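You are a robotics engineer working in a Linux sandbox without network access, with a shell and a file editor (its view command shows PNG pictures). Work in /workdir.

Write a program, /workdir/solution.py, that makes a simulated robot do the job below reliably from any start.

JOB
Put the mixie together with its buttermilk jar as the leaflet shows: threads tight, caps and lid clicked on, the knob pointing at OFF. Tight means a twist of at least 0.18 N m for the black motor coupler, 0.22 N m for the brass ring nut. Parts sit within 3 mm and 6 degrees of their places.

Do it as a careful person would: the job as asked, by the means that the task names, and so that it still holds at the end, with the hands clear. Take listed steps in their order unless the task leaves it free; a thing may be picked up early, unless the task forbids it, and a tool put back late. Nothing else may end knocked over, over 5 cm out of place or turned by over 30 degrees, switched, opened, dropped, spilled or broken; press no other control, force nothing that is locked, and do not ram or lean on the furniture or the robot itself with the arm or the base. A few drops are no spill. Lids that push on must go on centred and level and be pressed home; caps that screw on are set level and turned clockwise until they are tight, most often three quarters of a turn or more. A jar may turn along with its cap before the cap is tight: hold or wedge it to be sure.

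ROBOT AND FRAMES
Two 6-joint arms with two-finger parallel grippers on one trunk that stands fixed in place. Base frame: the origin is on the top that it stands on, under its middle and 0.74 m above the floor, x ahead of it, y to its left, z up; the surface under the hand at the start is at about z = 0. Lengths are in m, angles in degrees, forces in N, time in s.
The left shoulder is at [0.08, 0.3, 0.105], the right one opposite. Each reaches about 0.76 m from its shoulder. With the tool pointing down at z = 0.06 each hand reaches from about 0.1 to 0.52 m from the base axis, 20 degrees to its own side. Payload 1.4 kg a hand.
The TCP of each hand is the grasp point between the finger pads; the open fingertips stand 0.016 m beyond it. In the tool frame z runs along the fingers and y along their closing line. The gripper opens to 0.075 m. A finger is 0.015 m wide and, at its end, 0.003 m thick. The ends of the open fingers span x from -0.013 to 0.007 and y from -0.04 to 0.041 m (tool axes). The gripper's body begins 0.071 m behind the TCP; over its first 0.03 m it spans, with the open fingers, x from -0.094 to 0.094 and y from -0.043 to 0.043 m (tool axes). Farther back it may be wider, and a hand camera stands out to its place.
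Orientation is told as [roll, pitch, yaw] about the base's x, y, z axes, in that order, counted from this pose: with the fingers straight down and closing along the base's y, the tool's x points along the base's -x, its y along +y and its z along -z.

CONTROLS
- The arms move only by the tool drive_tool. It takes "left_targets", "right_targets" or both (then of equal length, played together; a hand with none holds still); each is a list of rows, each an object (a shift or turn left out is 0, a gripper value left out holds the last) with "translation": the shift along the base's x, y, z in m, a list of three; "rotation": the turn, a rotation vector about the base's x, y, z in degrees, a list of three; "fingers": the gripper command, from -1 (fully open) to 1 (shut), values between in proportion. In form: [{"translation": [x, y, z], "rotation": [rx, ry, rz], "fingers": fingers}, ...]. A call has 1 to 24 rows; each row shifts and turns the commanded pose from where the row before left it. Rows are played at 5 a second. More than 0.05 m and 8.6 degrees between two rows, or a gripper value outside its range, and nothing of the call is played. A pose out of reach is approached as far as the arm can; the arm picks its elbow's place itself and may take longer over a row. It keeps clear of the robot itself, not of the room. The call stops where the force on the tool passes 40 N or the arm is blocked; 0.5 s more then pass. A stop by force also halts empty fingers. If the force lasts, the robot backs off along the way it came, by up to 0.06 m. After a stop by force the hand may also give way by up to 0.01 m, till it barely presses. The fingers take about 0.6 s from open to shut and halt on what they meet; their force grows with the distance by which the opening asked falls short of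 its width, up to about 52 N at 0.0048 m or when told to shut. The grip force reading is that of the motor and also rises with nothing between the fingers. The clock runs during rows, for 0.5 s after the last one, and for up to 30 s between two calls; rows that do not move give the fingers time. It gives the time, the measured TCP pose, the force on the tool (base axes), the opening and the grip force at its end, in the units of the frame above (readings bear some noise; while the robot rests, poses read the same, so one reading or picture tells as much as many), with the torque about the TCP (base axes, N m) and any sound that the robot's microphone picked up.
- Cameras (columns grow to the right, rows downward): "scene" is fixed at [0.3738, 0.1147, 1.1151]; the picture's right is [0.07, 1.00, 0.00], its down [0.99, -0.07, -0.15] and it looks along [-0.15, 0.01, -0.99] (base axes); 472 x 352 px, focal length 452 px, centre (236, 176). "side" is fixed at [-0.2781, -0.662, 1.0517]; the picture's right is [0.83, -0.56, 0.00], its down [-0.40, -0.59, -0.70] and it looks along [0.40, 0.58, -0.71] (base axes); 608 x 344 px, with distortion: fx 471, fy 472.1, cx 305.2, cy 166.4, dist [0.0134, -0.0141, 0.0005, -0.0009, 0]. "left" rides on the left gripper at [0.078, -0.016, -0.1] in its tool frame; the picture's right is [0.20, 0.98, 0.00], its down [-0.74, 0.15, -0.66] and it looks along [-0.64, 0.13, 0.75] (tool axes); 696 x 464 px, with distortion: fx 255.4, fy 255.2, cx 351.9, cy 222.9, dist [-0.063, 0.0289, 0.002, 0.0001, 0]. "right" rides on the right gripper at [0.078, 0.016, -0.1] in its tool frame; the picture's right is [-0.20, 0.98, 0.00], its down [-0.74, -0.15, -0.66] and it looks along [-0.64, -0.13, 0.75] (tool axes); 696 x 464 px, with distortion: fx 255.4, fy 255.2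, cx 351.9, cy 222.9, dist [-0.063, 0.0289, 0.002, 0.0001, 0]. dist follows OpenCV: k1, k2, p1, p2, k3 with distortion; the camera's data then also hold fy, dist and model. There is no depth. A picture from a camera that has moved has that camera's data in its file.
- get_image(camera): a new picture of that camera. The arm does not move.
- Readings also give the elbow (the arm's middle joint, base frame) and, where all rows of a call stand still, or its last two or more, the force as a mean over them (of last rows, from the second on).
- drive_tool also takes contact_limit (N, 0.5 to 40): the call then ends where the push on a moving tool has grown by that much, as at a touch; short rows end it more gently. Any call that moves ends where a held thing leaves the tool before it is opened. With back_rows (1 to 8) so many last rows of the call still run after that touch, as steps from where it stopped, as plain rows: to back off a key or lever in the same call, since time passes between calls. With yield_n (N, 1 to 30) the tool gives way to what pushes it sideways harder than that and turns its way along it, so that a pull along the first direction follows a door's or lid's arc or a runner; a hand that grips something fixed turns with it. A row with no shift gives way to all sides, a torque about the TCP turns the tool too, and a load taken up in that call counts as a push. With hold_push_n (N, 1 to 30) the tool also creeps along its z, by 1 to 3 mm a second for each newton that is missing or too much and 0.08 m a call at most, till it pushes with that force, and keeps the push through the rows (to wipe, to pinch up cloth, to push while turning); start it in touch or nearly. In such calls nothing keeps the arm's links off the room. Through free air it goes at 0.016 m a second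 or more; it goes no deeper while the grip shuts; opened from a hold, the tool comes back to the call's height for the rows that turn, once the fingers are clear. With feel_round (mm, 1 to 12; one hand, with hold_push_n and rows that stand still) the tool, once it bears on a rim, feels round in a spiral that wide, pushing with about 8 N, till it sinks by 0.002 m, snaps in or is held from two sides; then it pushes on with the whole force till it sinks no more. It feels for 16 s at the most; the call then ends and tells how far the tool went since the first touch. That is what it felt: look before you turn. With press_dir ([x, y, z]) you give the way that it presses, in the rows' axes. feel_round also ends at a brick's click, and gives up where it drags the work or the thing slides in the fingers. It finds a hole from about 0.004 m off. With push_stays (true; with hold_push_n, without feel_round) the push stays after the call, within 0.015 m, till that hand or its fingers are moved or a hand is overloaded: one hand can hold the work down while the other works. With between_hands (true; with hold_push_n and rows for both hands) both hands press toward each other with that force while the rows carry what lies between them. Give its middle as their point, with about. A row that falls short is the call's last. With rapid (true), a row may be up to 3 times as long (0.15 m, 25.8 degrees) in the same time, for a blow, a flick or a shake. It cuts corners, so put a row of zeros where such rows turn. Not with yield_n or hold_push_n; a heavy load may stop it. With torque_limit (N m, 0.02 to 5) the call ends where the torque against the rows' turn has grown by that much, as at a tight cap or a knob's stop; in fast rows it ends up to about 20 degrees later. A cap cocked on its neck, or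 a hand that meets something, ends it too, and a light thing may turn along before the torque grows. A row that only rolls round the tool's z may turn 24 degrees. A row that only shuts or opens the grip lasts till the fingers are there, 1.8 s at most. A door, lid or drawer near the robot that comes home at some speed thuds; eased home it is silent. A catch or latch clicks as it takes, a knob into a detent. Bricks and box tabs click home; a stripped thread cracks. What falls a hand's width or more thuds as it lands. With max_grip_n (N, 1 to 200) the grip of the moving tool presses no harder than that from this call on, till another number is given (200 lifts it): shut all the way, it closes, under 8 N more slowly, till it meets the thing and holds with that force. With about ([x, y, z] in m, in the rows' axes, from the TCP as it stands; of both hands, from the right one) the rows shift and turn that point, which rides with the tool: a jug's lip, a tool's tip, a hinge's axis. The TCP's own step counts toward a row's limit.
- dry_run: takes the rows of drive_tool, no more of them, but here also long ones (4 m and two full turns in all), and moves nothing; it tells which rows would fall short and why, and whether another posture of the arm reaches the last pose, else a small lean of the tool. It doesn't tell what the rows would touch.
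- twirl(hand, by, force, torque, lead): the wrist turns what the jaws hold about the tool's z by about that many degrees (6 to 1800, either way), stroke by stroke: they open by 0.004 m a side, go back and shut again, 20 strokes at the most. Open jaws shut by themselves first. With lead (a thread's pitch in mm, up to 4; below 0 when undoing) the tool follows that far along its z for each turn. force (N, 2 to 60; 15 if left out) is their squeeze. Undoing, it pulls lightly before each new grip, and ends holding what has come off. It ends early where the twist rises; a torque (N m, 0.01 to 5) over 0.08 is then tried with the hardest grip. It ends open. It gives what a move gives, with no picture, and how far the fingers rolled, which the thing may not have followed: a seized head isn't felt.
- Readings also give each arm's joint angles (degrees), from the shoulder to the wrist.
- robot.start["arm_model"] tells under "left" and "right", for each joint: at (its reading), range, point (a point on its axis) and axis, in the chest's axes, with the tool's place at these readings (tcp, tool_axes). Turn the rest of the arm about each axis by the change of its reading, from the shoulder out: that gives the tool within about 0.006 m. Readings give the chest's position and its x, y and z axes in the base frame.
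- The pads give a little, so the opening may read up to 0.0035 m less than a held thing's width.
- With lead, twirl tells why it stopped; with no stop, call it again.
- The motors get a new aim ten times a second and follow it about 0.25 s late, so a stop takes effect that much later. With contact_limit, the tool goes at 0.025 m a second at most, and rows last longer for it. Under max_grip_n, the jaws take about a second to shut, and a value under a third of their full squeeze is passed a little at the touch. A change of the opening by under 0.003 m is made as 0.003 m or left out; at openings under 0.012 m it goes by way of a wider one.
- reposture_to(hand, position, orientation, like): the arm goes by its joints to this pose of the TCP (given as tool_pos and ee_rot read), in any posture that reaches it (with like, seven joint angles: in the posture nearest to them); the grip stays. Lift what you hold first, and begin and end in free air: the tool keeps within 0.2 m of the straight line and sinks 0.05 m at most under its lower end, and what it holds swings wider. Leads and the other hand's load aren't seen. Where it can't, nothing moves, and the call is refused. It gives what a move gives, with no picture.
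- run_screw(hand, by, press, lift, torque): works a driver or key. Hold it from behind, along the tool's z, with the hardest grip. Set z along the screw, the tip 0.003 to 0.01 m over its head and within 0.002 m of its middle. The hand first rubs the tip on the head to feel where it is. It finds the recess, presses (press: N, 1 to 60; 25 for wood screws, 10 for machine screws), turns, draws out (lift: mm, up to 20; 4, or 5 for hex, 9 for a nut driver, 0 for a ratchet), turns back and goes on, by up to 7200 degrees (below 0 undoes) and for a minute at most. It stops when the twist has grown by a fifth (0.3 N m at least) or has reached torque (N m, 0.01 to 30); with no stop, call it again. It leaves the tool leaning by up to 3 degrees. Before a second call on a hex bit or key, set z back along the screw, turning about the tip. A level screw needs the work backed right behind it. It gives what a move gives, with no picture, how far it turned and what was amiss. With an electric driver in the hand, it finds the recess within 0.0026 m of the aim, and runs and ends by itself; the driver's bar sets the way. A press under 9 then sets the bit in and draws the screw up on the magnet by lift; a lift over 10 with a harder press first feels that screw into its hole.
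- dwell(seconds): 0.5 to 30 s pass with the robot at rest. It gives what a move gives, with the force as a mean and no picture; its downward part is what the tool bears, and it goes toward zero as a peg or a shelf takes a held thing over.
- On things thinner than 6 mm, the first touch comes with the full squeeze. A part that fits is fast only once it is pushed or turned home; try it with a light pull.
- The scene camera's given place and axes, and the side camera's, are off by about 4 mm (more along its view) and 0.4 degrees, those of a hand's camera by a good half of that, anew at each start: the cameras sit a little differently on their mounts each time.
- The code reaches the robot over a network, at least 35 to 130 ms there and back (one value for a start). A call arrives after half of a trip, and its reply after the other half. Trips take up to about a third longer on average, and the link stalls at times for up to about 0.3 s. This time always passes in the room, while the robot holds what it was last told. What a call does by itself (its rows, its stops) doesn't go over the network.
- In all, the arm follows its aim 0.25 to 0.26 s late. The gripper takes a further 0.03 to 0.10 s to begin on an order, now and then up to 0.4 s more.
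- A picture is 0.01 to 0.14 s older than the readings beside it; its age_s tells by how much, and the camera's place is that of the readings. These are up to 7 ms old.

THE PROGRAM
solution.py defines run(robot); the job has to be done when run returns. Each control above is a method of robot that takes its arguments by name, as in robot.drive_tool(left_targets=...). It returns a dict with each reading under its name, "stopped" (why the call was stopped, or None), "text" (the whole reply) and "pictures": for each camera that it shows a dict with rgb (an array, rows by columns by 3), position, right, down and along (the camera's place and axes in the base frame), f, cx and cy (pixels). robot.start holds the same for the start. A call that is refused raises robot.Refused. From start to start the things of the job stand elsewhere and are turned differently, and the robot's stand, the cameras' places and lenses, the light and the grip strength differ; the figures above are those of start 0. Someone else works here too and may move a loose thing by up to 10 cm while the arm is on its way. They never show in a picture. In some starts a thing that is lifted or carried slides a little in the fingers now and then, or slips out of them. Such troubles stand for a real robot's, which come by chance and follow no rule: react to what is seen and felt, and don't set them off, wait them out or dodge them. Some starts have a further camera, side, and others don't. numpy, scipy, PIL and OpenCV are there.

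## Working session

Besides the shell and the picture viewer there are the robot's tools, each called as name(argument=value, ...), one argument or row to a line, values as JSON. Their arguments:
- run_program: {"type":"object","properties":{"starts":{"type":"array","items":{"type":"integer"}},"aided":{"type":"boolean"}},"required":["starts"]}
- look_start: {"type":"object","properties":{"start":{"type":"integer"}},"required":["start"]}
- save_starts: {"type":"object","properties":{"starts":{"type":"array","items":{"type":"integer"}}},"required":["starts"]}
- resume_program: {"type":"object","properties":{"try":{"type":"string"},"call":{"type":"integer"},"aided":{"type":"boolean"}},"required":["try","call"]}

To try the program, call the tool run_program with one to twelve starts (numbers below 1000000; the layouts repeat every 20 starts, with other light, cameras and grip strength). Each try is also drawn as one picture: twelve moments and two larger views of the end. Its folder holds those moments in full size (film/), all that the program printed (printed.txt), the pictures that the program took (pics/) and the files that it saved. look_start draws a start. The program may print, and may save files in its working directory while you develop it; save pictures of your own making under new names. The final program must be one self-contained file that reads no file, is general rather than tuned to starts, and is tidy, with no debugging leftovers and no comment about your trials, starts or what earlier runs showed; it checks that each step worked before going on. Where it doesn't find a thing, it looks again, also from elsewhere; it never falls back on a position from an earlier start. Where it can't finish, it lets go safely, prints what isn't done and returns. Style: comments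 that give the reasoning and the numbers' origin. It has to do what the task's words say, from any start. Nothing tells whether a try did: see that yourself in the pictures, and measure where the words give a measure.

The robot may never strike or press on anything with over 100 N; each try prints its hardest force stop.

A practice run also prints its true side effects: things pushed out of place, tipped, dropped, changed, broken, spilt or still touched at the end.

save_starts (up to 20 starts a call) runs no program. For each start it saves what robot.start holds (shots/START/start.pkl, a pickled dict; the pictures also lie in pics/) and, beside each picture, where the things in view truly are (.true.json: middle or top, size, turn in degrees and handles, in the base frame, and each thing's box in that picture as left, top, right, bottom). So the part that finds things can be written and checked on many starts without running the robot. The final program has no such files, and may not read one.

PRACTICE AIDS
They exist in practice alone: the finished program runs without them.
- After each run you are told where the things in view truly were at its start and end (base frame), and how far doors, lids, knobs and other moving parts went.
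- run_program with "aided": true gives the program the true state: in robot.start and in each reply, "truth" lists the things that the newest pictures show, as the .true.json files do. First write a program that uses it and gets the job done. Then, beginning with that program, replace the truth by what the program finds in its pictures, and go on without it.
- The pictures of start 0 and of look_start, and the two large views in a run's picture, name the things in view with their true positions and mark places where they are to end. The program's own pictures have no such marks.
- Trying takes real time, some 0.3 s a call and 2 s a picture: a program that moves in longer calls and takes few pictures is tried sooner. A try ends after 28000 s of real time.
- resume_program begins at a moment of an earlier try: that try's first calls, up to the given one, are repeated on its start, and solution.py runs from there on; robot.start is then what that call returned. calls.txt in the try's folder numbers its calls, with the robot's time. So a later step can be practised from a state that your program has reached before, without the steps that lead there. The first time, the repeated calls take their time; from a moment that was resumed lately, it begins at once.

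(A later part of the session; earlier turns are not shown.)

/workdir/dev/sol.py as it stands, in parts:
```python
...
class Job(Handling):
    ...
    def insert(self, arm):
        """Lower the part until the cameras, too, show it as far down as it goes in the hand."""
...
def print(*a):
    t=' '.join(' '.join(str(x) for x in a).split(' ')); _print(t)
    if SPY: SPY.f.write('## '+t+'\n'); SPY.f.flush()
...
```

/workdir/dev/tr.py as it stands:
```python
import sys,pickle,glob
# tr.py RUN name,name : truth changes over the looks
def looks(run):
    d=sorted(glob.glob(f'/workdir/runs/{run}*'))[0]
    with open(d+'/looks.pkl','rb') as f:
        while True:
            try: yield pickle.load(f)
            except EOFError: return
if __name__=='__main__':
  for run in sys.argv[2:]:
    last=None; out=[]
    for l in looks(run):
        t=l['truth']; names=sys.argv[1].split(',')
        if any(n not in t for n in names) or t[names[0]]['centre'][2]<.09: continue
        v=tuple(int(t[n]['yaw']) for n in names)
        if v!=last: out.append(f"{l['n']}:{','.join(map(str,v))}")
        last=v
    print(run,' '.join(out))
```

run_program(
  starts=[105,108,112,113,114,117,110,106,109,111,102,103],
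  aided=true,
)

```text
start 105: the program ran to its end; ended at 1600 s after 927 calls; force stops 0; side effects: none; picture: runs/027_start105/film.png
truly, at the start (base frame, m): mixie motor middle [0.27, 0.007, 0.059], turned -95.0 degrees; grey drip shield middle [0.236, -0.159, 0.008], turned -92.0 degrees; jar spindle middle [0.231, -0.319, 0.042], turned -92.0 degrees; black jar foot middle [0.24, 0.357, 0.037], turned -92.0 degrees; red seal middle [0.217, 0.183, 0.015], turned -92.0 degrees; steel mixie jar middle [0.406, 0.321, 0.038], turned -92.0 degrees; orange spacer middle [0.307, 0.18, 0.016], turned -92.0 degrees; wavy whipper middle [0.323, -0.257, 0.01], turned -92.0 degrees; black motor coupler middle [0.234, -0.239, 0.014], turned -92.0 degrees; brass ring nut middle [0.326, -0.167, 0.01], turned -92.0 degrees; blue spindle cap middle [0.32, -0.347, 0.013], turned -92.0 degrees; white jar lid middle [0.435, -0.21, 0.018], turned -92.0 degrees; red lid stopper middle [0.435, -0.36, 0.015], turned -92.0 degrees; speed knob middle [0.402, 0.178, 0.013], turned -92.0 degrees; dark green tray middle [0.348, -0.268, 0.007], turned -92.0 degrees; teal tray middle [0.33, 0.28, 0.011], turned -92.0 degrees
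truly, at the end (base frame, m): mixie motor middle [0.27, 0.007, 0.059], turned -95.0 degrees; grey drip shield middle [0.3, 0.004, 0.104], turned -52.0 degrees; jar spindle middle [0.3, 0.004, 0.157], turned -3.0 degrees; black jar foot middle [0.298, 0.001, 0.133], turned 145.0 degrees; red seal middle [0.299, 0.004, 0.145], turned -122.0 degrees; steel mixie jar middle [0.298, -0.019, 0.182], turned -95.0 degrees; orange spacer middle [0.299, 0.003, 0.169], turned -121.0 degrees; wavy whipper middle [0.299, 0.003, 0.179], turned -50.0 degrees; black motor coupler middle [0.3, 0.004, 0.117], turned -45.0 degrees; brass ring nut middle [0.299, 0.003, 0.157], turned -90.0 degrees; blue spindle cap middle [0.299, 0.004, 0.194], turned -26.0 degrees; white jar lid middle [0.3, 0.002, 0.224], turned -52.0 degrees; red lid stopper middle [0.3, 0.002, 0.24], turned -28.0 degrees; speed knob middle [0.187, 0.013, 0.051], turned -95.0 degrees; dishcloth middle [0.156, -0.597, 0.019], its own corners [[0.114, -0.574, 0.001], [0.111, -0.653, 0.007], [0.253, -0.644, 0.002], [0.3, -0.522, 0.001]], 27% lying open; teal tray middle [0.33, 0.28, 0.011], turned -92.0 degrees
foot: the foot is not home
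nut: the right arm was stopped: stopped in row 3 (right hand): the held thing left the tool; the commanded pose is now the measured one
nut: the jar has left its place
nut: the jar is not home
DONE
real 2687 cpu 197

start 108: the program ran to its end; ended at 1822 s after 1117 calls; force stops 0; side effects: none; picture: runs/027_start108/film.png
truly, at the start (base frame, m): mixie motor middle [0.287, 0.0, 0.059], turned -89.0 degrees; grey drip shield middle [0.226, -0.17, 0.008], turned -87.0 degrees; jar spindle middle [0.235, -0.329, 0.042], turned -87.0 degrees; black jar foot middle [0.212, 0.348, 0.037], turned -81.0 degrees; red seal middle [0.221, 0.172, 0.015], turned -81.0 degrees; steel mixie jar middle [0.383, 0.342, 0.038], turned -81.0 degrees; orange spacer middle [0.31, 0.185, 0.016], turned -81.0 degrees; wavy whipper middle [0.321, -0.26, 0.01], turned -87.0 degrees; black motor coupler middle [0.23, -0.25, 0.014], turned -87.0 degrees; brass ring nut middle [0.316, -0.17, 0.01], turned -87.0 degrees; blue spindle cap middle [0.326, -0.35, 0.013], turned -87.0 degrees; white jar lid middle [0.428, -0.204, 0.018], turned -87.0 degrees; red lid stopper middle [0.441, -0.353, 0.015], turned -87.0 degrees; speed knob middle [0.404, 0.2, 0.013], turned -81.0 degrees; dark green tray middle [0.346, -0.268, 0.007], turned -87.0 degrees; teal tray middle [0.315, 0.287, 0.011], turned -81.0 degrees
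truly, at the end (base frame, m): mixie motor middle [0.287, 0.0, 0.059], turned -89.0 degrees; jar spindle middle [0.316, 0.0, 0.157], turned 1.0 degrees; black jar foot middle [0.316, -0.002, 0.133], turned 151.0 degrees; red seal middle [0.317, -0.001, 0.145], turned -93.0 degrees; steel mixie jar middle [0.319, -0.02, 0.182], turned -86.0 degrees; orange spacer middle [0.317, 0.0, 0.169], turned -116.0 degrees; wavy whipper middle [0.317, 0.0, 0.179], turned -47.0 degrees; black motor coupler middle [0.317, 0.0, 0.117], turned -53.0 degrees; brass ring nut middle [0.317, 0.0, 0.157], turned -72.0 degrees; blue spindle cap middle [0.317, 0.0, 0.194], turned -28.0 degrees; white jar lid middle [0.318, 0.001, 0.224], turned -54.0 degrees; red lid stopper middle [0.318, 0.001, 0.24], turned -31.0 degrees; speed knob middle [0.204, -0.002, 0.051], turned -89.0 degrees; dishcloth middle [0.156, -0.597, 0.019], its own corners [[0.114, -0.574, 0.001], [0.111, -0.653, 0.007], [0.253, -0.644, 0.002], [0.3, -0.522, 0.001]], 27% lying open; teal tray middle [0.315, 0.288, 0.011], turned -81.0 degrees; dark green tray middle [0.347, -0.268, 0.007], turned -87.0 degrees
nut: the right arm was stopped: stopped in row 10 (right hand): the held thing left the tool; the commanded pose is now the measured one
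nut: the jar has left its place
DONE
real 3140 cpu 202

start 112: the program ran to its end; ended at 1483 s after 847 calls; force stops 0; side effects: none; picture: runs/027_start112/film.png
truly, at the start (base frame, m): mixie motor middle [0.313, 0.104, 0.059], turned -85.0 degrees; grey drip shield middle [0.234, -0.061, 0.008], turned -91.0 degrees; jar spindle middle [0.23, -0.221, 0.042], turned -91.0 degrees; black jar foot middle [0.23, 0.463, 0.037], turned -86.0 degrees; red seal middle [0.224, 0.288, 0.015], turned -86.0 degrees; steel mixie jar middle [0.399, 0.443, 0.038], turned -86.0 degrees; orange spacer middle [0.314, 0.294, 0.016], turned -86.0 degrees; wavy whipper middle [0.322, -0.158, 0.01], turned -91.0 degrees; black motor coupler middle [0.232, -0.141, 0.014], turned -91.0 degrees; brass ring nut middle [0.324, -0.068, 0.01], turned -91.0 degrees; blue spindle cap middle [0.32, -0.248, 0.013], turned -91.0 degrees; white jar lid middle [0.433, -0.111, 0.018], turned -91.0 degrees; red lid stopper middle [0.435, -0.261, 0.015], turned -91.0 degrees; speed knob middle [0.408, 0.3, 0.013], turned -86.0 degrees; teal tray middle [0.327, 0.395, 0.011], turned -86.0 degrees; dark green tray middle [0.347, -0.169, 0.007], turned -91.0 degrees
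truly, at the end (base frame, m): mixie motor middle [0.313, 0.104, 0.059], turned -85.0 degrees; grey drip shield middle [0.343, 0.107, 0.104], turned -59.0 degrees; black jar foot middle [0.342, 0.104, 0.133], turned 154.0 degrees; red seal middle [0.342, 0.107, 0.145], turned -148.0 degrees; steel mixie jar middle [0.344, 0.084, 0.182], turned -85.0 degrees; orange spacer middle [0.343, 0.107, 0.169], turned -118.0 degrees; black motor coupler middle [0.343, 0.107, 0.117], turned -40.0 degrees; brass ring nut middle [0.343, 0.106, 0.157], turned -79.0 degrees; blue spindle cap middle [0.343, 0.107, 0.194], turned -59.0 degrees; white jar lid middle [0.343, 0.105, 0.224], turned -93.0 degrees; red lid stopper middle [0.343, 0.105, 0.24], turned -12.0 degrees; speed knob middle [0.231, 0.097, 0.051], turned -84.0 degrees; dishcloth middle [0.156, -0.497, 0.019], its own corners [[0.114, -0.474, 0.001], [0.111, -0.553, 0.007], [0.253, -0.544, 0.002], [0.3, -0.422, 0.001]], 27% lying open; teal tray middle [0.327, 0.395, 0.011], turned -86.0 degrees; dark green tray middle [0.347, -0.169, 0.007], turned -91.0 degrees
jar: the jar was moved
DONE
real 2348 cpu 191

start 113: the program ran to its end; ended at 1565 s after 935 calls; force stops 0; side effects: none; picture: runs/027_start113/film.png
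truly, at the start (base frame, m): mixie motor middle [0.327, 0.094, 0.059], turned -87.0 degrees; grey drip shield middle [0.236, -0.07, 0.008], turned -97.0 degrees; jar spindle middle [0.215, -0.229, 0.042], turned -97.0 degrees; black jar foot middle [0.237, 0.482, 0.037], turned -86.0 degrees; red seal middle [0.233, 0.307, 0.015], turned -86.0 degrees; steel mixie jar middle [0.406, 0.464, 0.038], turned -86.0 degrees; orange spacer middle [0.323, 0.314, 0.016], turned -86.0 degrees; wavy whipper middle [0.313, -0.176, 0.01], turned -97.0 degrees; black motor coupler middle [0.226, -0.149, 0.014], turned -97.0 degrees; brass ring nut middle [0.325, -0.087, 0.01], turned -97.0 degrees; blue spindle cap middle [0.301, -0.265, 0.013], turned -97.0 degrees; white jar lid middle [0.428, -0.141, 0.018], turned -97.0 degrees; red lid stopper middle [0.414, -0.29, 0.015], turned -97.0 degrees; speed knob middle [0.417, 0.321, 0.013], turned -86.0 degrees; dark green tray middle [0.336, -0.189, 0.007], turned -97.0 degrees; teal tray middle [0.335, 0.415, 0.011], turned -86.0 degrees
truly, at the end (base frame, m): mixie motor middle [0.327, 0.094, 0.059], turned -87.0 degrees; grey drip shield middle [0.357, 0.096, 0.104], turned -67.0 degrees; black jar foot middle [0.357, 0.093, 0.133], turned 152.0 degrees; red seal middle [0.359, 0.095, 0.145], turned -153.0 degrees; steel mixie jar middle [0.36, 0.074, 0.182], turned -86.0 degrees; orange spacer middle [0.358, 0.096, 0.169], turned -121.0 degrees; wavy whipper middle [0.358, 0.096, 0.179], turned -69.0 degrees; black motor coupler middle [0.357, 0.096, 0.117], turned -71.0 degrees; brass ring nut middle [0.358, 0.096, 0.157], turned -116.0 degrees; blue spindle cap middle [0.358, 0.096, 0.194], turned -52.0 degrees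; white jar lid middle [0.359, 0.095, 0.224], turned -97.0 degrees; red lid stopper middle [0.359, 0.095, 0.24], turned -24.0 degrees; speed knob middle [0.244, 0.091, 0.051], turned -87.0 degrees; dishcloth middle [0.156, -0.497, 0.019], its own corners [[0.114, -0.474, 0.001], [0.111, -0.553, 0.007], [0.253, -0.544, 0.002], [0.3, -0.422, 0.001]], 27% lying open; teal tray middle [0.335, 0.415, 0.011], turned -86.0 degrees; dark green tray middle [0.336, -0.189, 0.007], turned -97.0 degrees
nut: the jar has left its place
DONE
real 2649 cpu 211

start 114: the program ran to its end; ended at 1496 s after 861 calls; force stops 0; side effects: none; picture: runs/027_start114/film.png
truly, at the start (base frame, m): mixie motor middle [0.316, 0.101, 0.059], turned -89.0 degrees; grey drip shield middle [0.233, -0.058, 0.008], turned -95.0 degrees; jar spindle middle [0.218, -0.217, 0.042], turned -95.0 degrees; black jar foot middle [0.226, 0.466, 0.037], turned -83.0 degrees; red seal middle [0.231, 0.291, 0.015], turned -83.0 degrees; steel mixie jar middle [0.396, 0.457, 0.038], turned -83.0 degrees; orange spacer middle [0.32, 0.302, 0.016], turned -83.0 degrees; wavy whipper middle [0.314, -0.161, 0.01], turned -95.0 degrees; black motor coupler middle [0.226, -0.138, 0.014], turned -95.0 degrees; brass ring nut middle [0.322, -0.071, 0.01], turned -95.0 degrees; blue spindle cap middle [0.306, -0.25, 0.013], turned -95.0 degrees; white jar lid middle [0.428, -0.12, 0.018], turned -95.0 degrees; red lid stopper middle [0.42, -0.27, 0.015], turned -95.0 degrees; speed knob middle [0.415, 0.314, 0.013], turned -83.0 degrees; teal tray middle [0.327, 0.404, 0.011], turned -83.0 degrees; dark green tray middle [0.338, -0.173, 0.007], turned -95.0 degrees
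truly, at the end (base frame, m): mixie motor middle [0.316, 0.101, 0.059], turned -89.0 degrees; grey drip shield middle [0.346, 0.102, 0.104], turned -65.0 degrees; jar spindle middle [0.346, 0.102, 0.157], turned -60.0 degrees; black jar foot middle [0.345, 0.099, 0.133], turned 150.0 degrees; red seal middle [0.346, 0.102, 0.145], turned -146.0 degrees; steel mixie jar middle [0.346, 0.082, 0.182], turned -91.0 degrees; orange spacer middle [0.346, 0.102, 0.169], turned -101.0 degrees; wavy whipper middle [0.346, 0.102, 0.179], turned -67.0 degrees; black motor coupler middle [0.346, 0.102, 0.117], turned -72.0 degrees; brass ring nut middle [0.346, 0.102, 0.157], turned -86.0 degrees; blue spindle cap middle [0.346, 0.102, 0.194], turned -65.0 degrees; white jar lid middle [0.346, 0.103, 0.224], turned -96.0 degrees; red lid stopper middle [0.346, 0.103, 0.24], turned -13.0 degrees; speed knob middle [0.233, 0.1, 0.051], turned -88.0 degrees; dishcloth middle [0.156, -0.497, 0.019], its own corners [[0.114, -0.474, 0.001], [0.111, -0.553, 0.007], [0.253, -0.544, 0.002], [0.3, -0.422, 0.001]], 27% lying open; teal tray middle [0.327, 0.404, 0.011], turned -83.0 degrees
DONE
real 2377 cpu 186

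start 117: the program ran to its end; ended at 1474 s after 832 calls; force stops 0; side effects: none; picture: runs/027_start117/film.png
truly, at the start (base frame, m): mixie motor middle [0.305, 0.104, 0.059], turned -92.0 degrees; grey drip shield middle [0.229, -0.068, 0.008], turned -91.0 degrees; jar spindle middle [0.228, -0.228, 0.042], turned -91.0 degrees; black jar foot middle [0.242, 0.468, 0.037], turned -93.0 degrees; red seal middle [0.216, 0.294, 0.015], turned -93.0 degrees; steel mixie jar middle [0.408, 0.429, 0.038], turned -93.0 degrees; orange spacer middle [0.306, 0.29, 0.016], turned -93.0 degrees; wavy whipper middle [0.318, -0.164, 0.01], turned -91.0 degrees; black motor coupler middle [0.228, -0.148, 0.014], turned -91.0 degrees; brass ring nut middle [0.319, -0.074, 0.01], turned -91.0 degrees; blue spindle cap middle [0.317, -0.254, 0.013], turned -91.0 degrees; white jar lid middle [0.429, -0.115, 0.018], turned -91.0 degrees; red lid stopper middle [0.432, -0.265, 0.015], turned -91.0 degrees; speed knob middle [0.401, 0.285, 0.013], turned -93.0 degrees; teal tray middle [0.331, 0.389, 0.011], turned -93.0 degrees; dark green tray middle [0.343, -0.174, 0.007], turned -91.0 degrees
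truly, at the end (base frame, m): mixie motor middle [0.305, 0.104, 0.059], turned -92.0 degrees; grey drip shield middle [0.335, 0.103, 0.104], turned -59.0 degrees; jar spindle middle [0.335, 0.104, 0.157], turned -62.0 degrees; black jar foot middle [0.333, 0.101, 0.133], turned 148.0 degrees; red seal middle [0.334, 0.103, 0.145], turned -158.0 degrees; steel mixie jar middle [0.334, 0.083, 0.182], turned -95.0 degrees; orange spacer middle [0.335, 0.103, 0.169], turned -123.0 degrees; wavy whipper middle [0.335, 0.103, 0.179], turned -56.0 degrees; black motor coupler middle [0.335, 0.104, 0.117], turned -56.0 degrees; brass ring nut middle [0.335, 0.103, 0.157], turned -79.0 degrees; blue spindle cap middle [0.335, 0.104, 0.194], turned -60.0 degrees; white jar lid middle [0.336, 0.104, 0.224], turned -78.0 degrees; red lid stopper middle [0.336, 0.104, 0.24], turned -12.0 degrees; speed knob middle [0.222, 0.107, 0.051], turned -91.0 degrees; dishcloth middle [0.156, -0.497, 0.019], its own corners [[0.114, -0.474, 0.001], [0.111, -0.553, 0.007], [0.253, -0.544, 0.002], [0.3, -0.422, 0.001]], 27% lying open; teal tray middle [0.331, 0.388, 0.011], turned -93.0 degrees
jar: the jar is not home
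DONE
real 2485 cpu 187

start 110: the program ran to its end; ended at 1446 s after 823 calls; force stops 0; side effects: none; picture: runs/027_start110/film.png
truly, at the start (base frame, m): mixie motor middle [0.292, 0.101, 0.059], turned -84.0 degrees; grey drip shield middle [0.242, -0.065, 0.008], turned -90.0 degrees; jar spindle middle [0.242, -0.225, 0.042], turned -90.0 degrees; black jar foot middle [0.243, 0.489, 0.037], turned -89.0 degrees; red seal middle [0.23, 0.314, 0.015], turned -89.0 degrees; steel mixie jar middle [0.411, 0.462, 0.038], turned -89.0 degrees; orange spacer middle [0.32, 0.316, 0.016], turned -89.0 degrees; wavy whipper middle [0.332, -0.16, 0.01], turned -90.0 degrees; black motor coupler middle [0.242, -0.145, 0.014], turned -90.0 degrees; brass ring nut middle [0.332, -0.07, 0.01], turned -90.0 degrees; blue spindle cap middle [0.332, -0.25, 0.013], turned -90.0 degrees; white jar lid middle [0.442, -0.11, 0.018], turned -90.0 degrees; red lid stopper middle [0.447, -0.26, 0.015], turned -90.0 degrees; speed knob middle [0.415, 0.319, 0.013], turned -89.0 degrees; teal tray middle [0.337, 0.417, 0.011], turned -89.0 degrees; dark green tray middle [0.357, -0.17, 0.007], turned -90.0 degrees
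truly, at the end (base frame, m): mixie motor middle [0.243, 0.143, 0.059], turned -83.0 degrees; grey drip shield middle [0.273, 0.147, 0.104], turned -61.0 degrees; jar spindle middle [0.273, 0.146, 0.157], turned -53.0 degrees; black jar foot middle [0.271, 0.144, 0.133], turned 157.0 degrees; red seal middle [0.272, 0.146, 0.145], turned -161.0 degrees; steel mixie jar middle [0.275, 0.126, 0.182], turned -83.0 degrees; orange spacer middle [0.273, 0.146, 0.169], turned -128.0 degrees; wavy whipper middle [0.273, 0.146, 0.179], turned -62.0 degrees; brass ring nut middle [0.272, 0.146, 0.157], turned -80.0 degrees; blue spindle cap middle [0.273, 0.146, 0.194], turned -79.0 degrees; white jar lid middle [0.272, 0.147, 0.224], turned -79.0 degrees; red lid stopper middle [0.272, 0.147, 0.24], turned -37.0 degrees; speed knob middle [0.16, 0.133, 0.051], turned -83.0 degrees; dishcloth middle [0.156, -0.497, 0.019], its own corners [[0.114, -0.474, 0.001], [0.111, -0.553, 0.007], [0.253, -0.544, 0.002], [0.3, -0.422, 0.001]], 27% lying open; teal tray middle [0.337, 0.417, 0.011], turned -89.0 degrees; dark green tray middle [0.357, -0.17, 0.007], turned -90.0 degrees
DONE
real 2326 cpu 182

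start 106: the program ran to its end; ended at 2022 s after 1138 calls; force stops 0; side effects: none; picture: runs/027_start106/film.png
truly, at the start (base frame, m): mixie motor middle [0.322, 0.113, 0.059], turned -90.0 degrees; grey drip shield middle [0.236, -0.061, 0.008], turned -90.0 degrees; jar spindle middle [0.237, -0.221, 0.042], turned -90.0 degrees; black jar foot middle [0.23, 0.46, 0.037], turned -91.0 degrees; red seal middle [0.21, 0.285, 0.015], turned -91.0 degrees; steel mixie jar middle [0.397, 0.426, 0.038], turned -91.0 degrees; orange spacer middle [0.3, 0.283, 0.016], turned -91.0 degrees; wavy whipper middle [0.326, -0.156, 0.01], turned -90.0 degrees; black motor coupler middle [0.236, -0.141, 0.014], turned -90.0 degrees; brass ring nut middle [0.326, -0.066, 0.01], turned -90.0 degrees; blue spindle cap middle [0.327, -0.246, 0.013], turned -90.0 degrees; white jar lid middle [0.436, -0.105, 0.018], turned -90.0 degrees; red lid stopper middle [0.442, -0.255, 0.015], turned -90.0 degrees; speed knob middle [0.395, 0.282, 0.013], turned -91.0 degrees; teal tray middle [0.321, 0.383, 0.011], turned -91.0 degrees; dark green tray middle [0.351, -0.166, 0.007], turned -90.0 degrees
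truly, at the end (base frame, m): mixie motor middle [0.322, 0.113, 0.059], turned -90.0 degrees; grey drip shield middle [0.352, 0.112, 0.104], turned -57.0 degrees; jar spindle middle [0.352, 0.112, 0.157], turned -53.0 degrees; black jar foot middle [0.35, 0.11, 0.133], turned 149.0 degrees; red seal middle [0.351, 0.112, 0.145], turned -154.0 degrees; steel mixie jar middle [0.359, 0.132, 0.182], turned 69.0 degrees; orange spacer middle [0.352, 0.112, 0.169], turned -119.0 degrees; wavy whipper middle [0.352, 0.112, 0.179], turned -59.0 degrees; black motor coupler middle [0.352, 0.113, 0.117], turned -51.0 degrees; blue spindle cap middle [0.352, 0.112, 0.194], turned -58.0 degrees; white jar lid middle [0.351, 0.112, 0.224], turned -75.0 degrees; red lid stopper middle [0.351, 0.112, 0.24], turned -12.0 degrees; speed knob middle [0.239, 0.114, 0.051], turned -90.0 degrees; dishcloth middle [0.156, -0.497, 0.019], its own corners [[0.114, -0.474, 0.001], [0.111, -0.553, 0.007], [0.253, -0.544, 0.002], [0.3, -0.422, 0.001]], 27% lying open; teal tray middle [0.321, 0.383, 0.011], turned -91.0 degrees; dark green tray middle [0.351, -0.166, 0.007], turned -90.0 degrees
nut: the jar has left its place
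nut: the jar is not home
nut: the jar has left its place
nut: the jar has left its place
nut: the jar has left its place
knob: the knob was moved
DONE
real 3479 cpu 264

start 109: the program ran to its end; ended at 1403 s after 819 calls; force stops 0; side effects: none; picture: runs/027_start109/film.png
truly, at the start (base frame, m): mixie motor middle [0.277, 0.11, 0.059], turned -92.0 degrees; grey drip shield middle [0.242, -0.065, 0.008], turned -90.0 degrees; jar spindle middle [0.242, -0.225, 0.042], turned -90.0 degrees; black jar foot middle [0.227, 0.48, 0.037], turned -85.0 degrees; red seal middle [0.223, 0.304, 0.015], turned -85.0 degrees; steel mixie jar middle [0.396, 0.462, 0.038], turned -85.0 degrees; orange spacer middle [0.313, 0.311, 0.016], turned -85.0 degrees; wavy whipper middle [0.332, -0.16, 0.01], turned -90.0 degrees; black motor coupler middle [0.242, -0.145, 0.014], turned -90.0 degrees; brass ring nut middle [0.332, -0.07, 0.01], turned -90.0 degrees; blue spindle cap middle [0.332, -0.25, 0.013], turned -90.0 degrees; white jar lid middle [0.442, -0.11, 0.018], turned -90.0 degrees; red lid stopper middle [0.447, -0.26, 0.015], turned -90.0 degrees; speed knob middle [0.408, 0.318, 0.013], turned -85.0 degrees; teal tray middle [0.325, 0.412, 0.011], turned -85.0 degrees; dark green tray middle [0.357, -0.17, 0.007], turned -90.0 degrees
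truly, at the end (base frame, m): mixie motor middle [0.277, 0.11, 0.059], turned -92.0 degrees; grey drip shield middle [0.307, 0.109, 0.104], turned -63.0 degrees; jar spindle middle [0.307, 0.109, 0.157], turned -63.0 degrees; black jar foot middle [0.305, 0.106, 0.133], turned 148.0 degrees; red seal middle [0.306, 0.109, 0.145], turned -156.0 degrees; steel mixie jar middle [0.308, 0.088, 0.182], turned -89.0 degrees; orange spacer middle [0.307, 0.108, 0.169], turned -126.0 degrees; wavy whipper middle [0.307, 0.108, 0.179], turned -67.0 degrees; black motor coupler middle [0.307, 0.109, 0.117], turned -60.0 degrees; brass ring nut middle [0.307, 0.108, 0.157], turned -97.0 degrees; blue spindle cap middle [0.307, 0.109, 0.194], turned -63.0 degrees; white jar lid middle [0.307, 0.109, 0.224], turned -79.0 degrees; red lid stopper middle [0.307, 0.109, 0.24], turned -39.0 degrees; speed knob middle [0.194, 0.113, 0.051], turned -92.0 degrees; dishcloth middle [0.156, -0.497, 0.019], its own corners [[0.114, -0.474, 0.001], [0.111, -0.553, 0.007], [0.253, -0.544, 0.002], [0.3, -0.422, 0.001]], 27% lying open; teal tray middle [0.325, 0.412, 0.011], turned -85.0 degrees
jar: the jar is not home
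DONE
real 2218 cpu 170

start 111: the program ran to its end; ended at 1433 s after 824 calls; force stops 0; side effects: none; picture: runs/027_start111/film.png
truly, at the start (base frame, m): mixie motor middle [0.284, 0.11, 0.059], turned -96.0 degrees; grey drip shield middle [0.242, -0.065, 0.008], turned -90.0 degrees; jar spindle middle [0.242, -0.225, 0.042], turned -90.0 degrees; black jar foot middle [0.265, 0.465, 0.037], turned -90.0 degrees; red seal middle [0.247, 0.29, 0.015], turned -90.0 degrees; steel mixie jar middle [0.432, 0.434, 0.038], turned -90.0 degrees; orange spacer middle [0.337, 0.29, 0.016], turned -90.0 degrees; wavy whipper middle [0.332, -0.16, 0.01], turned -90.0 degrees; black motor coupler middle [0.242, -0.145, 0.014], turned -90.0 degrees; brass ring nut middle [0.332, -0.07, 0.01], turned -90.0 degrees; blue spindle cap middle [0.332, -0.25, 0.013], turned -90.0 degrees; white jar lid middle [0.442, -0.11, 0.018], turned -90.0 degrees; red lid stopper middle [0.447, -0.26, 0.015], turned -90.0 degrees; speed knob middle [0.432, 0.29, 0.013], turned -90.0 degrees; teal tray middle [0.357, 0.39, 0.011], turned -90.0 degrees; dark green tray middle [0.357, -0.17, 0.007], turned -90.0 degrees
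truly, at the end (base frame, m): mixie motor middle [0.284, 0.11, 0.059], turned -96.0 degrees; grey drip shield middle [0.314, 0.106, 0.104], turned -62.0 degrees; jar spindle middle [0.314, 0.107, 0.157], turned -57.0 degrees; black jar foot middle [0.313, 0.104, 0.133], turned 143.0 degrees; red seal middle [0.314, 0.107, 0.145], turned -143.0 degrees; steel mixie jar middle [0.311, 0.086, 0.182], turned -97.0 degrees; orange spacer middle [0.315, 0.107, 0.169], turned -126.0 degrees; wavy whipper middle [0.315, 0.107, 0.179], turned -63.0 degrees; black motor coupler middle [0.314, 0.107, 0.117], turned -65.0 degrees; brass ring nut middle [0.314, 0.106, 0.157], turned -84.0 degrees; blue spindle cap middle [0.314, 0.107, 0.194], turned -63.0 degrees; white jar lid middle [0.313, 0.107, 0.224], turned -80.0 degrees; red lid stopper middle [0.313, 0.107, 0.24], turned -39.0 degrees; speed knob middle [0.202, 0.119, 0.051], turned -95.0 degrees; dishcloth middle [0.156, -0.497, 0.019], its own corners [[0.114, -0.474, 0.001], [0.111, -0.553, 0.007], [0.253, -0.544, 0.002], [0.3, -0.422, 0.001]], 27% lying open; teal tray middle [0.357, 0.39, 0.011], turned -90.0 degrees
coupler: the coupler is not where it was
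DONE
real 2311 cpu 184

start 102: the program ran to its end; ended at 1469 s after 859 calls; force stops 0; side effects: none; picture: runs/027_start102/film.png
truly, at the start (base frame, m): mixie motor middle [0.311, 0.114, 0.059], turned -99.0 degrees; grey drip shield middle [0.238, -0.062, 0.008], turned -91.0 degrees; jar spindle middle [0.235, -0.222, 0.042], turned -91.0 degrees; black jar foot middle [0.232, 0.497, 0.037], turned -87.0 degrees; red seal middle [0.225, 0.321, 0.015], turned -87.0 degrees; steel mixie jar middle [0.401, 0.476, 0.038], turned -87.0 degrees; orange spacer middle [0.315, 0.326, 0.016], turned -87.0 degrees; wavy whipper middle [0.326, -0.158, 0.01], turned -91.0 degrees; black motor coupler middle [0.237, -0.142, 0.014], turned -91.0 degrees; brass ring nut middle [0.328, -0.069, 0.01], turned -91.0 degrees; blue spindle cap middle [0.325, -0.248, 0.013], turned -91.0 degrees; white jar lid middle [0.437, -0.111, 0.018], turned -91.0 degrees; red lid stopper middle [0.439, -0.261, 0.015], turned -91.0 degrees; speed knob middle [0.41, 0.332, 0.013], turned -87.0 degrees; dark green tray middle [0.351, -0.169, 0.007], turned -91.0 degrees; teal tray middle [0.329, 0.427, 0.011], turned -87.0 degrees
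truly, at the end (base frame, m): mixie motor middle [0.311, 0.114, 0.059], turned -99.0 degrees; jar spindle middle [0.34, 0.109, 0.157], turned -43.0 degrees; black jar foot middle [0.338, 0.107, 0.133], turned 140.0 degrees; red seal middle [0.34, 0.109, 0.145], turned -159.0 degrees; steel mixie jar middle [0.337, 0.089, 0.182], turned -101.0 degrees; orange spacer middle [0.34, 0.109, 0.169], turned -126.0 degrees; wavy whipper middle [0.34, 0.109, 0.179], turned -58.0 degrees; black motor coupler middle [0.341, 0.109, 0.117], turned -54.0 degrees; brass ring nut middle [0.34, 0.109, 0.157], turned -80.0 degrees; blue spindle cap middle [0.34, 0.109, 0.194], turned -58.0 degrees; white jar lid middle [0.341, 0.11, 0.224], turned -93.0 degrees; red lid stopper middle [0.341, 0.11, 0.24], turned -18.0 degrees; speed knob middle [0.229, 0.127, 0.051], turned -99.0 degrees; dishcloth middle [0.156, -0.497, 0.019], its own corners [[0.114, -0.474, 0.001], [0.111, -0.553, 0.007], [0.253, -0.544, 0.002], [0.3, -0.422, 0.001]], 27% lying open; teal tray middle [0.329, 0.427, 0.011], turned -87.0 degrees; dark green tray middle [0.351, -0.169, 0.007], turned -91.0 degrees
DONE
real 2466 cpu 189

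start 103: the program ran to its end; ended at 1409 s after 832 calls; force stops 0; side effects: none; picture: runs/027_start103/film.png
truly, at the start (base frame, m): mixie motor middle [0.305, 0.099, 0.059], turned -90.0 degrees; grey drip shield middle [0.238, -0.063, 0.008], turned -93.0 degrees; jar spindle middle [0.23, -0.222, 0.042], turned -93.0 degrees; black jar foot middle [0.233, 0.467, 0.037], turned -91.0 degrees; red seal middle [0.213, 0.292, 0.015], turned -91.0 degrees; steel mixie jar middle [0.4, 0.433, 0.038], turned -91.0 degrees; orange spacer middle [0.303, 0.291, 0.016], turned -91.0 degrees; wavy whipper middle [0.323, -0.162, 0.01], turned -93.0 degrees; black motor coupler middle [0.234, -0.142, 0.014], turned -93.0 degrees; brass ring nut middle [0.327, -0.072, 0.01], turned -93.0 degrees; blue spindle cap middle [0.318, -0.252, 0.013], turned -93.0 degrees; white jar lid middle [0.435, -0.118, 0.018], turned -93.0 degrees; red lid stopper middle [0.433, -0.268, 0.015], turned -93.0 degrees; speed knob middle [0.398, 0.289, 0.013], turned -91.0 degrees; teal tray middle [0.324, 0.39, 0.011], turned -91.0 degrees; dark green tray middle [0.347, -0.173, 0.007], turned -93.0 degrees
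truly, at the end (base frame, m): mixie motor middle [0.305, 0.099, 0.059], turned -90.0 degrees; grey drip shield middle [0.335, 0.099, 0.104], turned -64.0 degrees; jar spindle middle [0.336, 0.099, 0.157], turned -59.0 degrees; black jar foot middle [0.335, 0.097, 0.133], turned 150.0 degrees; red seal middle [0.335, 0.099, 0.145], turned -171.0 degrees; steel mixie jar middle [0.336, 0.079, 0.182], turned -89.0 degrees; orange spacer middle [0.336, 0.099, 0.169], turned -115.0 degrees; wavy whipper middle [0.336, 0.099, 0.179], turned -58.0 degrees; black motor coupler middle [0.335, 0.099, 0.117], turned -48.0 degrees; brass ring nut middle [0.336, 0.099, 0.157], turned -92.0 degrees; blue spindle cap middle [0.336, 0.099, 0.194], turned -64.0 degrees; white jar lid middle [0.336, 0.1, 0.224], turned -95.0 degrees; red lid stopper middle [0.336, 0.1, 0.24], turned -18.0 degrees; speed knob middle [0.222, 0.098, 0.051], turned -90.0 degrees; dishcloth middle [0.156, -0.497, 0.019], its own corners [[0.114, -0.474, 0.001], [0.111, -0.553, 0.007], [0.253, -0.544, 0.002], [0.3, -0.422, 0.001]], 27% lying open; teal tray middle [0.324, 0.39, 0.011], turned -91.0 degrees
jar: the jar is not home
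DONE
real 2344 cpu 186
```

```bash
cd /workdir; python3 dev/tr.py jar 027_start106 027_start105 027_start108 027_start113 | cut -c1-700; awk '/CHECKPOINT nut down/{f=1} /CHECKPOINT spacer/{f=0} f' runs/027_start106/calls.log | awk '/^[0-9]+ t/{n=$1} /TURN|HOME|^##|stroke|grip /{print n,$0}' | sed -E 's/ +/ /g; s/# //' | cut -c1-70 | head -70
```

```text
027_start106 400:-90 407:-89 413:-90 475:-92 518:-93 524:-155 530:-156 551:-157 552:-156 562:-153 583:170 602:167 619:168 624:167 651:170 673:135 691:136 697:137 703:136 713:135 724:137 731:138 742:101 790:104 809:69 831:68 977:69
027_start105 393:-92 407:-93 420:-94 424:-93 466:-94 472:-95 490:-96 514:-97 520:-98 529:-99 543:-97 568:-99 580:-96 598:-89 602:-90 620:-95 624:-94 638:-95 650:-96 787:-95
027_start108 388:-90 395:-88 451:-89 477:-88 487:-90 511:-91 523:-90 535:-91 587:-92 629:-93 635:-92 647:-93 695:-94 713:-95 736:-92 760:-91 766:-92 791:-85 819:-86 836:-87 837:-86 846:-87 968:-85 1016:-86 1062:-85 1109:-86
027_start113 381:-88 388:-87 395:-88 405:-87 451:-88 457:-89 523:-90 529:-96 550:-93 575:-85 601:-86 607:-87 751:-85 796:-86
470 stroke 0 [ 0.3 -2.8 0.5] False
477 stroke 1 [0.5 0.4 1.1] False
483 stroke 1 [-0.8 1.4 0.8] False
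489 stroke 0 [ 0.7 -0.7 0.9] False
496 stroke 1 [0.1 0.2 1.1] False
502 stroke 0 [ 0.6 -1.2 0.5] False
508 stroke 1 [0. 1. 0.6] False
514 stroke 1 [0. 0.4 0.7] False
520 stroke 1 [-0.8 -2.1 1.3] False
526 stroke 1 [-1.8 0.8 0.9] False
532 stroke 1 [-0.2 -2.1 1. ] False
538 stroke 11 [0. 0. 0.1] True
552 TURN 38.25 [-5.6 1.1 7.6]
564 #nut: the jar has left its place
567 grip jar left 13 20
585 HOME? jar [-1.2 0.2 -0.4] 0.3 4.7
585 #nut: the jar is not home
589 grip jar left -2 19
604 HOME? jar [-1.3 0.1 -0.3] 0.4 0.1
604 grip nut left 28 16
620 stroke 0 [0.2 0.8 1.3] False
626 stroke 1 [ 0.3 -0.3 1.3] False
632 stroke 109 [ 1. 0.6 -2.7] True
641 TURN 36.0 [-9.5 3.8 10.3]
653 #nut: the jar has left its place
656 grip jar left -32 20
675 HOME? jar [-0.4 -0.6 -0.5] 0.3 3.3
675 grip nut left -92 16
692 stroke -1 [ 0.2 3.1 -0.4] False
699 stroke 1 [-0.6 -1.1 0.8] False
705 stroke 2 [ 0.4 -1.3 2.7] False
714 TURN 35.25 [-1.5 11.5 16.5]
726 #nut: the jar has left its place
729 grip jar left 13 20
744 HOME? jar [-1.1 0.1 -0.6] 0.5 -0.4
744 grip nut left -32 16
760 stroke 0 [-0.6 -2.5 1. ] False
766 stroke 1 [ 0.1 -0.4 0.6] False
772 stroke 55 [0.2 0.3 0.4] True
780 TURN 38.25 [-9.4 3.5 13.4]
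792 #nut: the jar has left its place
795 grip jar left 28 19
811 HOME? jar [-1.2 0.2 -0.4] 0.4 -1.2
811 grip nut left 28 16
827 stroke 1 [0.3 1.1 0.9] False
833 stroke 1 [ 0.7 -0.7 1.7] False
839 stroke 108 [-1.7 -1.1 -1.6] True
849 stroke 112 [0.9 0. 0.2] True
855 HOME? nut [-0.1 0.1 -0.3] 0.1 0
```

```bash
cd /workdir && cat dev/ov.py dev/tr.py dev/mk.py; python3 dev/ov.py 027_start106 551 jar 150 1
```

```text
"""ov.py RUN n[,n..] [name] [half_mm] [mode]: crops of saved looks, raw + overlay after refit. mode: r raw only, p prior only"""
import sys,glob; sys.path.insert(0,'/workdir/dev')
import sol; from sol import *
def looks(run):
    f=open(sorted(glob.glob(f'/workdir/runs/{run}*'))[0]+'/looks.pkl','rb')
    while True:
        try: yield pickle.load(f)
        except EOFError: return
def restore(e,fresh=True):
    b=loads(e['pre']); pics=[]
    for side,d in e['pics']:
        d=dict(d); d['rgb']=cv2.imdecode(np.frombuffer(d['rgb'],np.uint8),1); a=getattr(b,side); pics.append(Picture(d,a.camera,a.fingers))
    if fresh: refresh(b)
    return b,pics
def crop(b,p,centre,half,bodies,size=400):
    cam=p.camera.pose(); q=cam.inv()(centre); uv=p.project(q); h=half*p.focal[0]/max(q[2],.03); k=size/2/h
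    up=p.project(cam.inv()(centre+.002*Z))-uv; a=np.arctan2(up[0],-up[1]); Rm=k*np.array([[np.cos(a),np.sin(a)],[-np.sin(a),np.cos(a)]])
    M=np.c_[Rm,size/2-Rm@uv]; im=cv2.warpAffine(p.rgb,M,(size,size),flags=cv2.INTER_CUBIC)
    im=(255*np.clip(im/max(np.percentile(im,99.5),1),0,1)**.7).astype(np.uint8); o=im.copy()
    for t in b.belief.outlines(p,bodies+p.fingers,b.solids()) if bodies else []:
        d,w=t.measure(2)
        for x,ok in zip(t.uv@Rm.T+M[:,2],(w>.5)&(np.abs(d)<1)): cv2.circle(o,tuple((x*8).astype(int).tolist()),8,(0,255,0) if ok else (255,0,255),-1,cv2.LINE_AA,3)
    return im,o
def sheet(t,cols=4):
    t=t+[np.zeros_like(t[0])]*(-len(t)%cols if len(t)>cols else 0)
    cv2.imwrite('/workdir/pics/o.png',np.vstack([np.hstack(t[i:i+cols]) for i in range(0,len(t),cols)])[...,::-1])
if __name__=='__main__':
    a=sys.argv+['']*4; ns=[int(x) for x in a[2].split(',')]; tiles=[]
    for e in looks(a[1]):
        if e['n'] in ns:
            b,pics=restore(e); bodies=[b.parts[n] for n in e['names']]; name=a[3] or e['names'][0]
            if 'p' not in a[5]: r=b.belief.fit(pics,bodies,b.solids()); print(e['n'],{k:round(v,2) for k,v in r.items()},show(b,name))
            for p in pics:
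                if 'L' in a[5] and p is not pics[0] or 'R' in a[5] and p is not pics[-1]: continue
                c=crop(b,p,b.parts[name].pose()(Z*b.parts[name].shapes[0][0].rz[:,1].max()*(.9 if name=='motor' else .5)),float(a[4] or 40)*MM,bodies,350); tiles+=c[:1] if 'r' in a[5] else c[1:] if 'o' in a[5] else c
    sheet(tiles)
import sys,pickle,glob
# tr.py RUN name,name : truth changes over the looks
def looks(run):
    d=sorted(glob.glob(f'/workdir/runs/{run}*'))[0]
    with open(d+'/looks.pkl','rb') as f:
        while True:
            try: yield pickle.load(f)
            except EOFError: return
if __name__=='__main__':
  for run in sys.argv[2:]:
    last=None; out=[]
    for l in looks(run):
        t=l['truth']; names=sys.argv[1].split(',')
        if any(n not in t for n in names) or t[names[0]]['centre'][2]<.09: continue
        v=tuple(int(t[n]['yaw']) for n in names)
        if v!=last: out.append(f"{l['n']}:{','.join(map(str,v))}")
        last=v
    print(run,' '.join(out))
"""mk.py RUN n -> /tmp/state.bin from the state before look n"""
import sys; sys.path.insert(0,'/workdir/dev')
from ov import *
for e in looks(sys.argv[1]):
    if e['n']==int(sys.argv[2]): open('/tmp/state.bin','wb').write(dumps((loads(e['pre']),e['truth'],e['n']))); print('ok')
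551 {'jar': 0.29, 'knob': 0.96, 'foot': 0.45, 'spacer': 0.68, 'motor': 0.59, 'lid': 0.91, 'spindle': 0.74, 'finger': 0.77, 'nut': 0.88} jar [348.1 118.1 150.2] tilt[-0.3  0.5] yaw -0.6 rel [  0.2  -0.2 150.3]
```

View /workdir/pics/o.png

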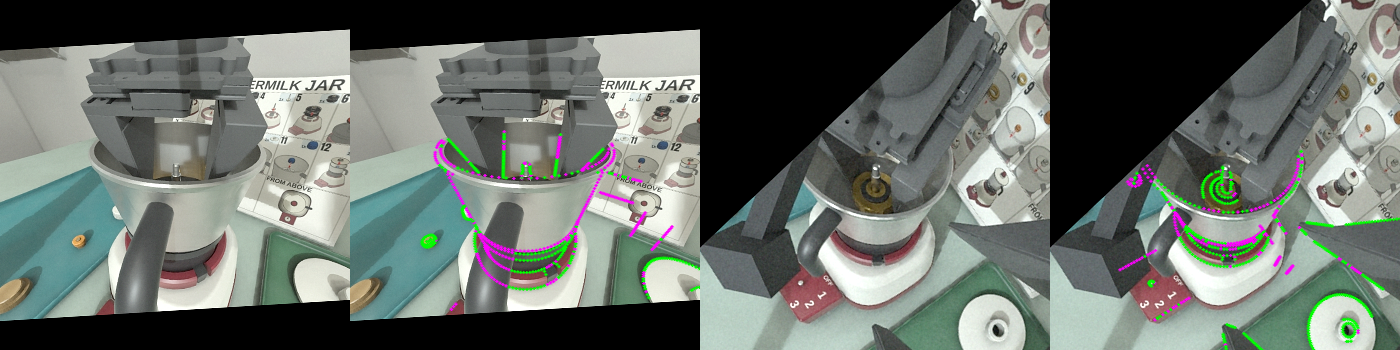

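```bash
cd /workdir && cat > dev/tz.py <<'E'
import sys; sys.path.insert(0,'/workdir/dev')
from tr import *
names=sys.argv[1].split(',')
for run in sys.argv[2:]:
    last=None; out=[]
    for l in looks(run):
        t=l['truth']
        if any(n not in t for n in names) or not .09<t['seal']['centre'][2]<.1485: continue
        if t['spacer']['centre'][2]>.05: break
        v=tuple((round(t[n]['foot_top_z'][0]*1e3)%100,round(t[n]['foot_top_z'][1]*1e3)%100,int(t[n]['yaw'])//3*3) if .09<t[n]['foot_top_z'][0]<.1515 else () for n in names)
        if v!=last: out.append(f"{l['n']}:"+'|'.join(','.join(map(str,x)) for x in v))
        last=v
    print(run,' '.join(out[:14]))
E
python3 dev/tz.py seal,jar 027_start106 020_start6 027_start105 027_start108 027_start113 027_start112 027_start114 027_start117
```

```text
027_start106 369:45,50,-150| 421:44,50,-150|49,19,-90 425:44,50,-150|48,19,-90 475:44,50,-153|48,19,-93 518:44,49,-153|49,18,-93 524:43,48,-156|48,16,-156 551:43,48,-156|48,16,-159 552:43,48,-156|48,16,-156 562:43,48,-153|48,16,-153 583:43,48,-156|47,17,168 587:43,48,-156|48,16,168 602:43,48,-156|47,18,165 606:43,48,-156|48,16,165 619:43,48,-156|48,16,168
020_start6 323:45,51,-150| 327:45,50,-150| 370:44,50,-150|49,19,-87 374:44,50,-150|48,19,-87 418:44,50,-153|49,19,-87 430:44,50,-150|49,19,-87 448:44,50,-150|49,18,-87 454:44,49,-150|49,18,-87 460:44,49,-153|49,17,-87 466:43,48,-153|48,16,-105 475:43,48,-153|48,16,-108
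027_start105 369:44,49,-120| 420:44,49,-120|49,18,-96 424:44,49,-120|48,17,-93 466:44,49,-120|48,17,-96 472:44,49,-123|48,17,-96 514:44,49,-123|48,17,-99 520:43,48,-123|48,16,-99 543:43,48,-120|48,16,-99 568:43,48,-123|48,16,-99 580:43,48,-120|48,16,-96 598:43,48,-120|47,19,-90 602:43,48,-120|48,16,-90 620:43,48,-123|47,18,-96 624:43,48,-123|48,16,-96
027_start108 369:43,48,-93| 408:43,48,-93|48,16,-90 511:43,48,-96|48,16,-93 523:43,48,-93|48,16,-90 535:43,48,-96|48,16,-93 567:43,48,-93|48,16,-93 587:43,48,-96|48,16,-93 593:43,48,-93|48,16,-93 617:43,48,-96|48,16,-93 623:43,48,-93|48,16,-93 647:43,48,-96|48,16,-93 653:43,48,-93|48,16,-93 659:43,48,-96|48,16,-93 665:43,48,-93|48,16,-93
027_start113 362:44,50,-153| 405:43,49,-153|48,18,-87 409:43,49,-153|47,19,-87 451:43,49,-153|47,19,-90 517:43,49,-153|48,18,-90 523:43,49,-153|48,17,-90 529:43,48,-153|48,16,-96 539:43,48,-156|48,16,-96 550:43,48,-153|48,16,-93 575:43,48,-153|47,18,-87 579:43,48,-153|48,16,-87 607:43,48,-156|48,16,-87
027_start112 373:43,48,-147| 417:43,48,-147|48,17,-84 421:43,48,-147|48,16,-84 466:43,48,-150|48,17,-87 472:43,48,-150|48,16,-87
027_start114 376:43,48,-144| 431:43,48,-144|48,17,-90 476:43,48,-147|48,17,-90 508:43,48,-147|48,17,-93 533:43,48,-147|48,16,-93 543:43,48,-147|48,16,-90 552:43,48,-147|48,16,-93
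027_start117 348:44,50,-159| 394:44,50,-156|49,18,-87 398:44,50,-156|48,19,-87 416:44,50,-159|48,20,-90 420:44,50,-159|48,19,-90 467:44,50,-159|48,19,-93 513:44,49,-159|48,19,-93 519:44,49,-159|49,17,-96 525:43,48,-162|48,16,-96
```

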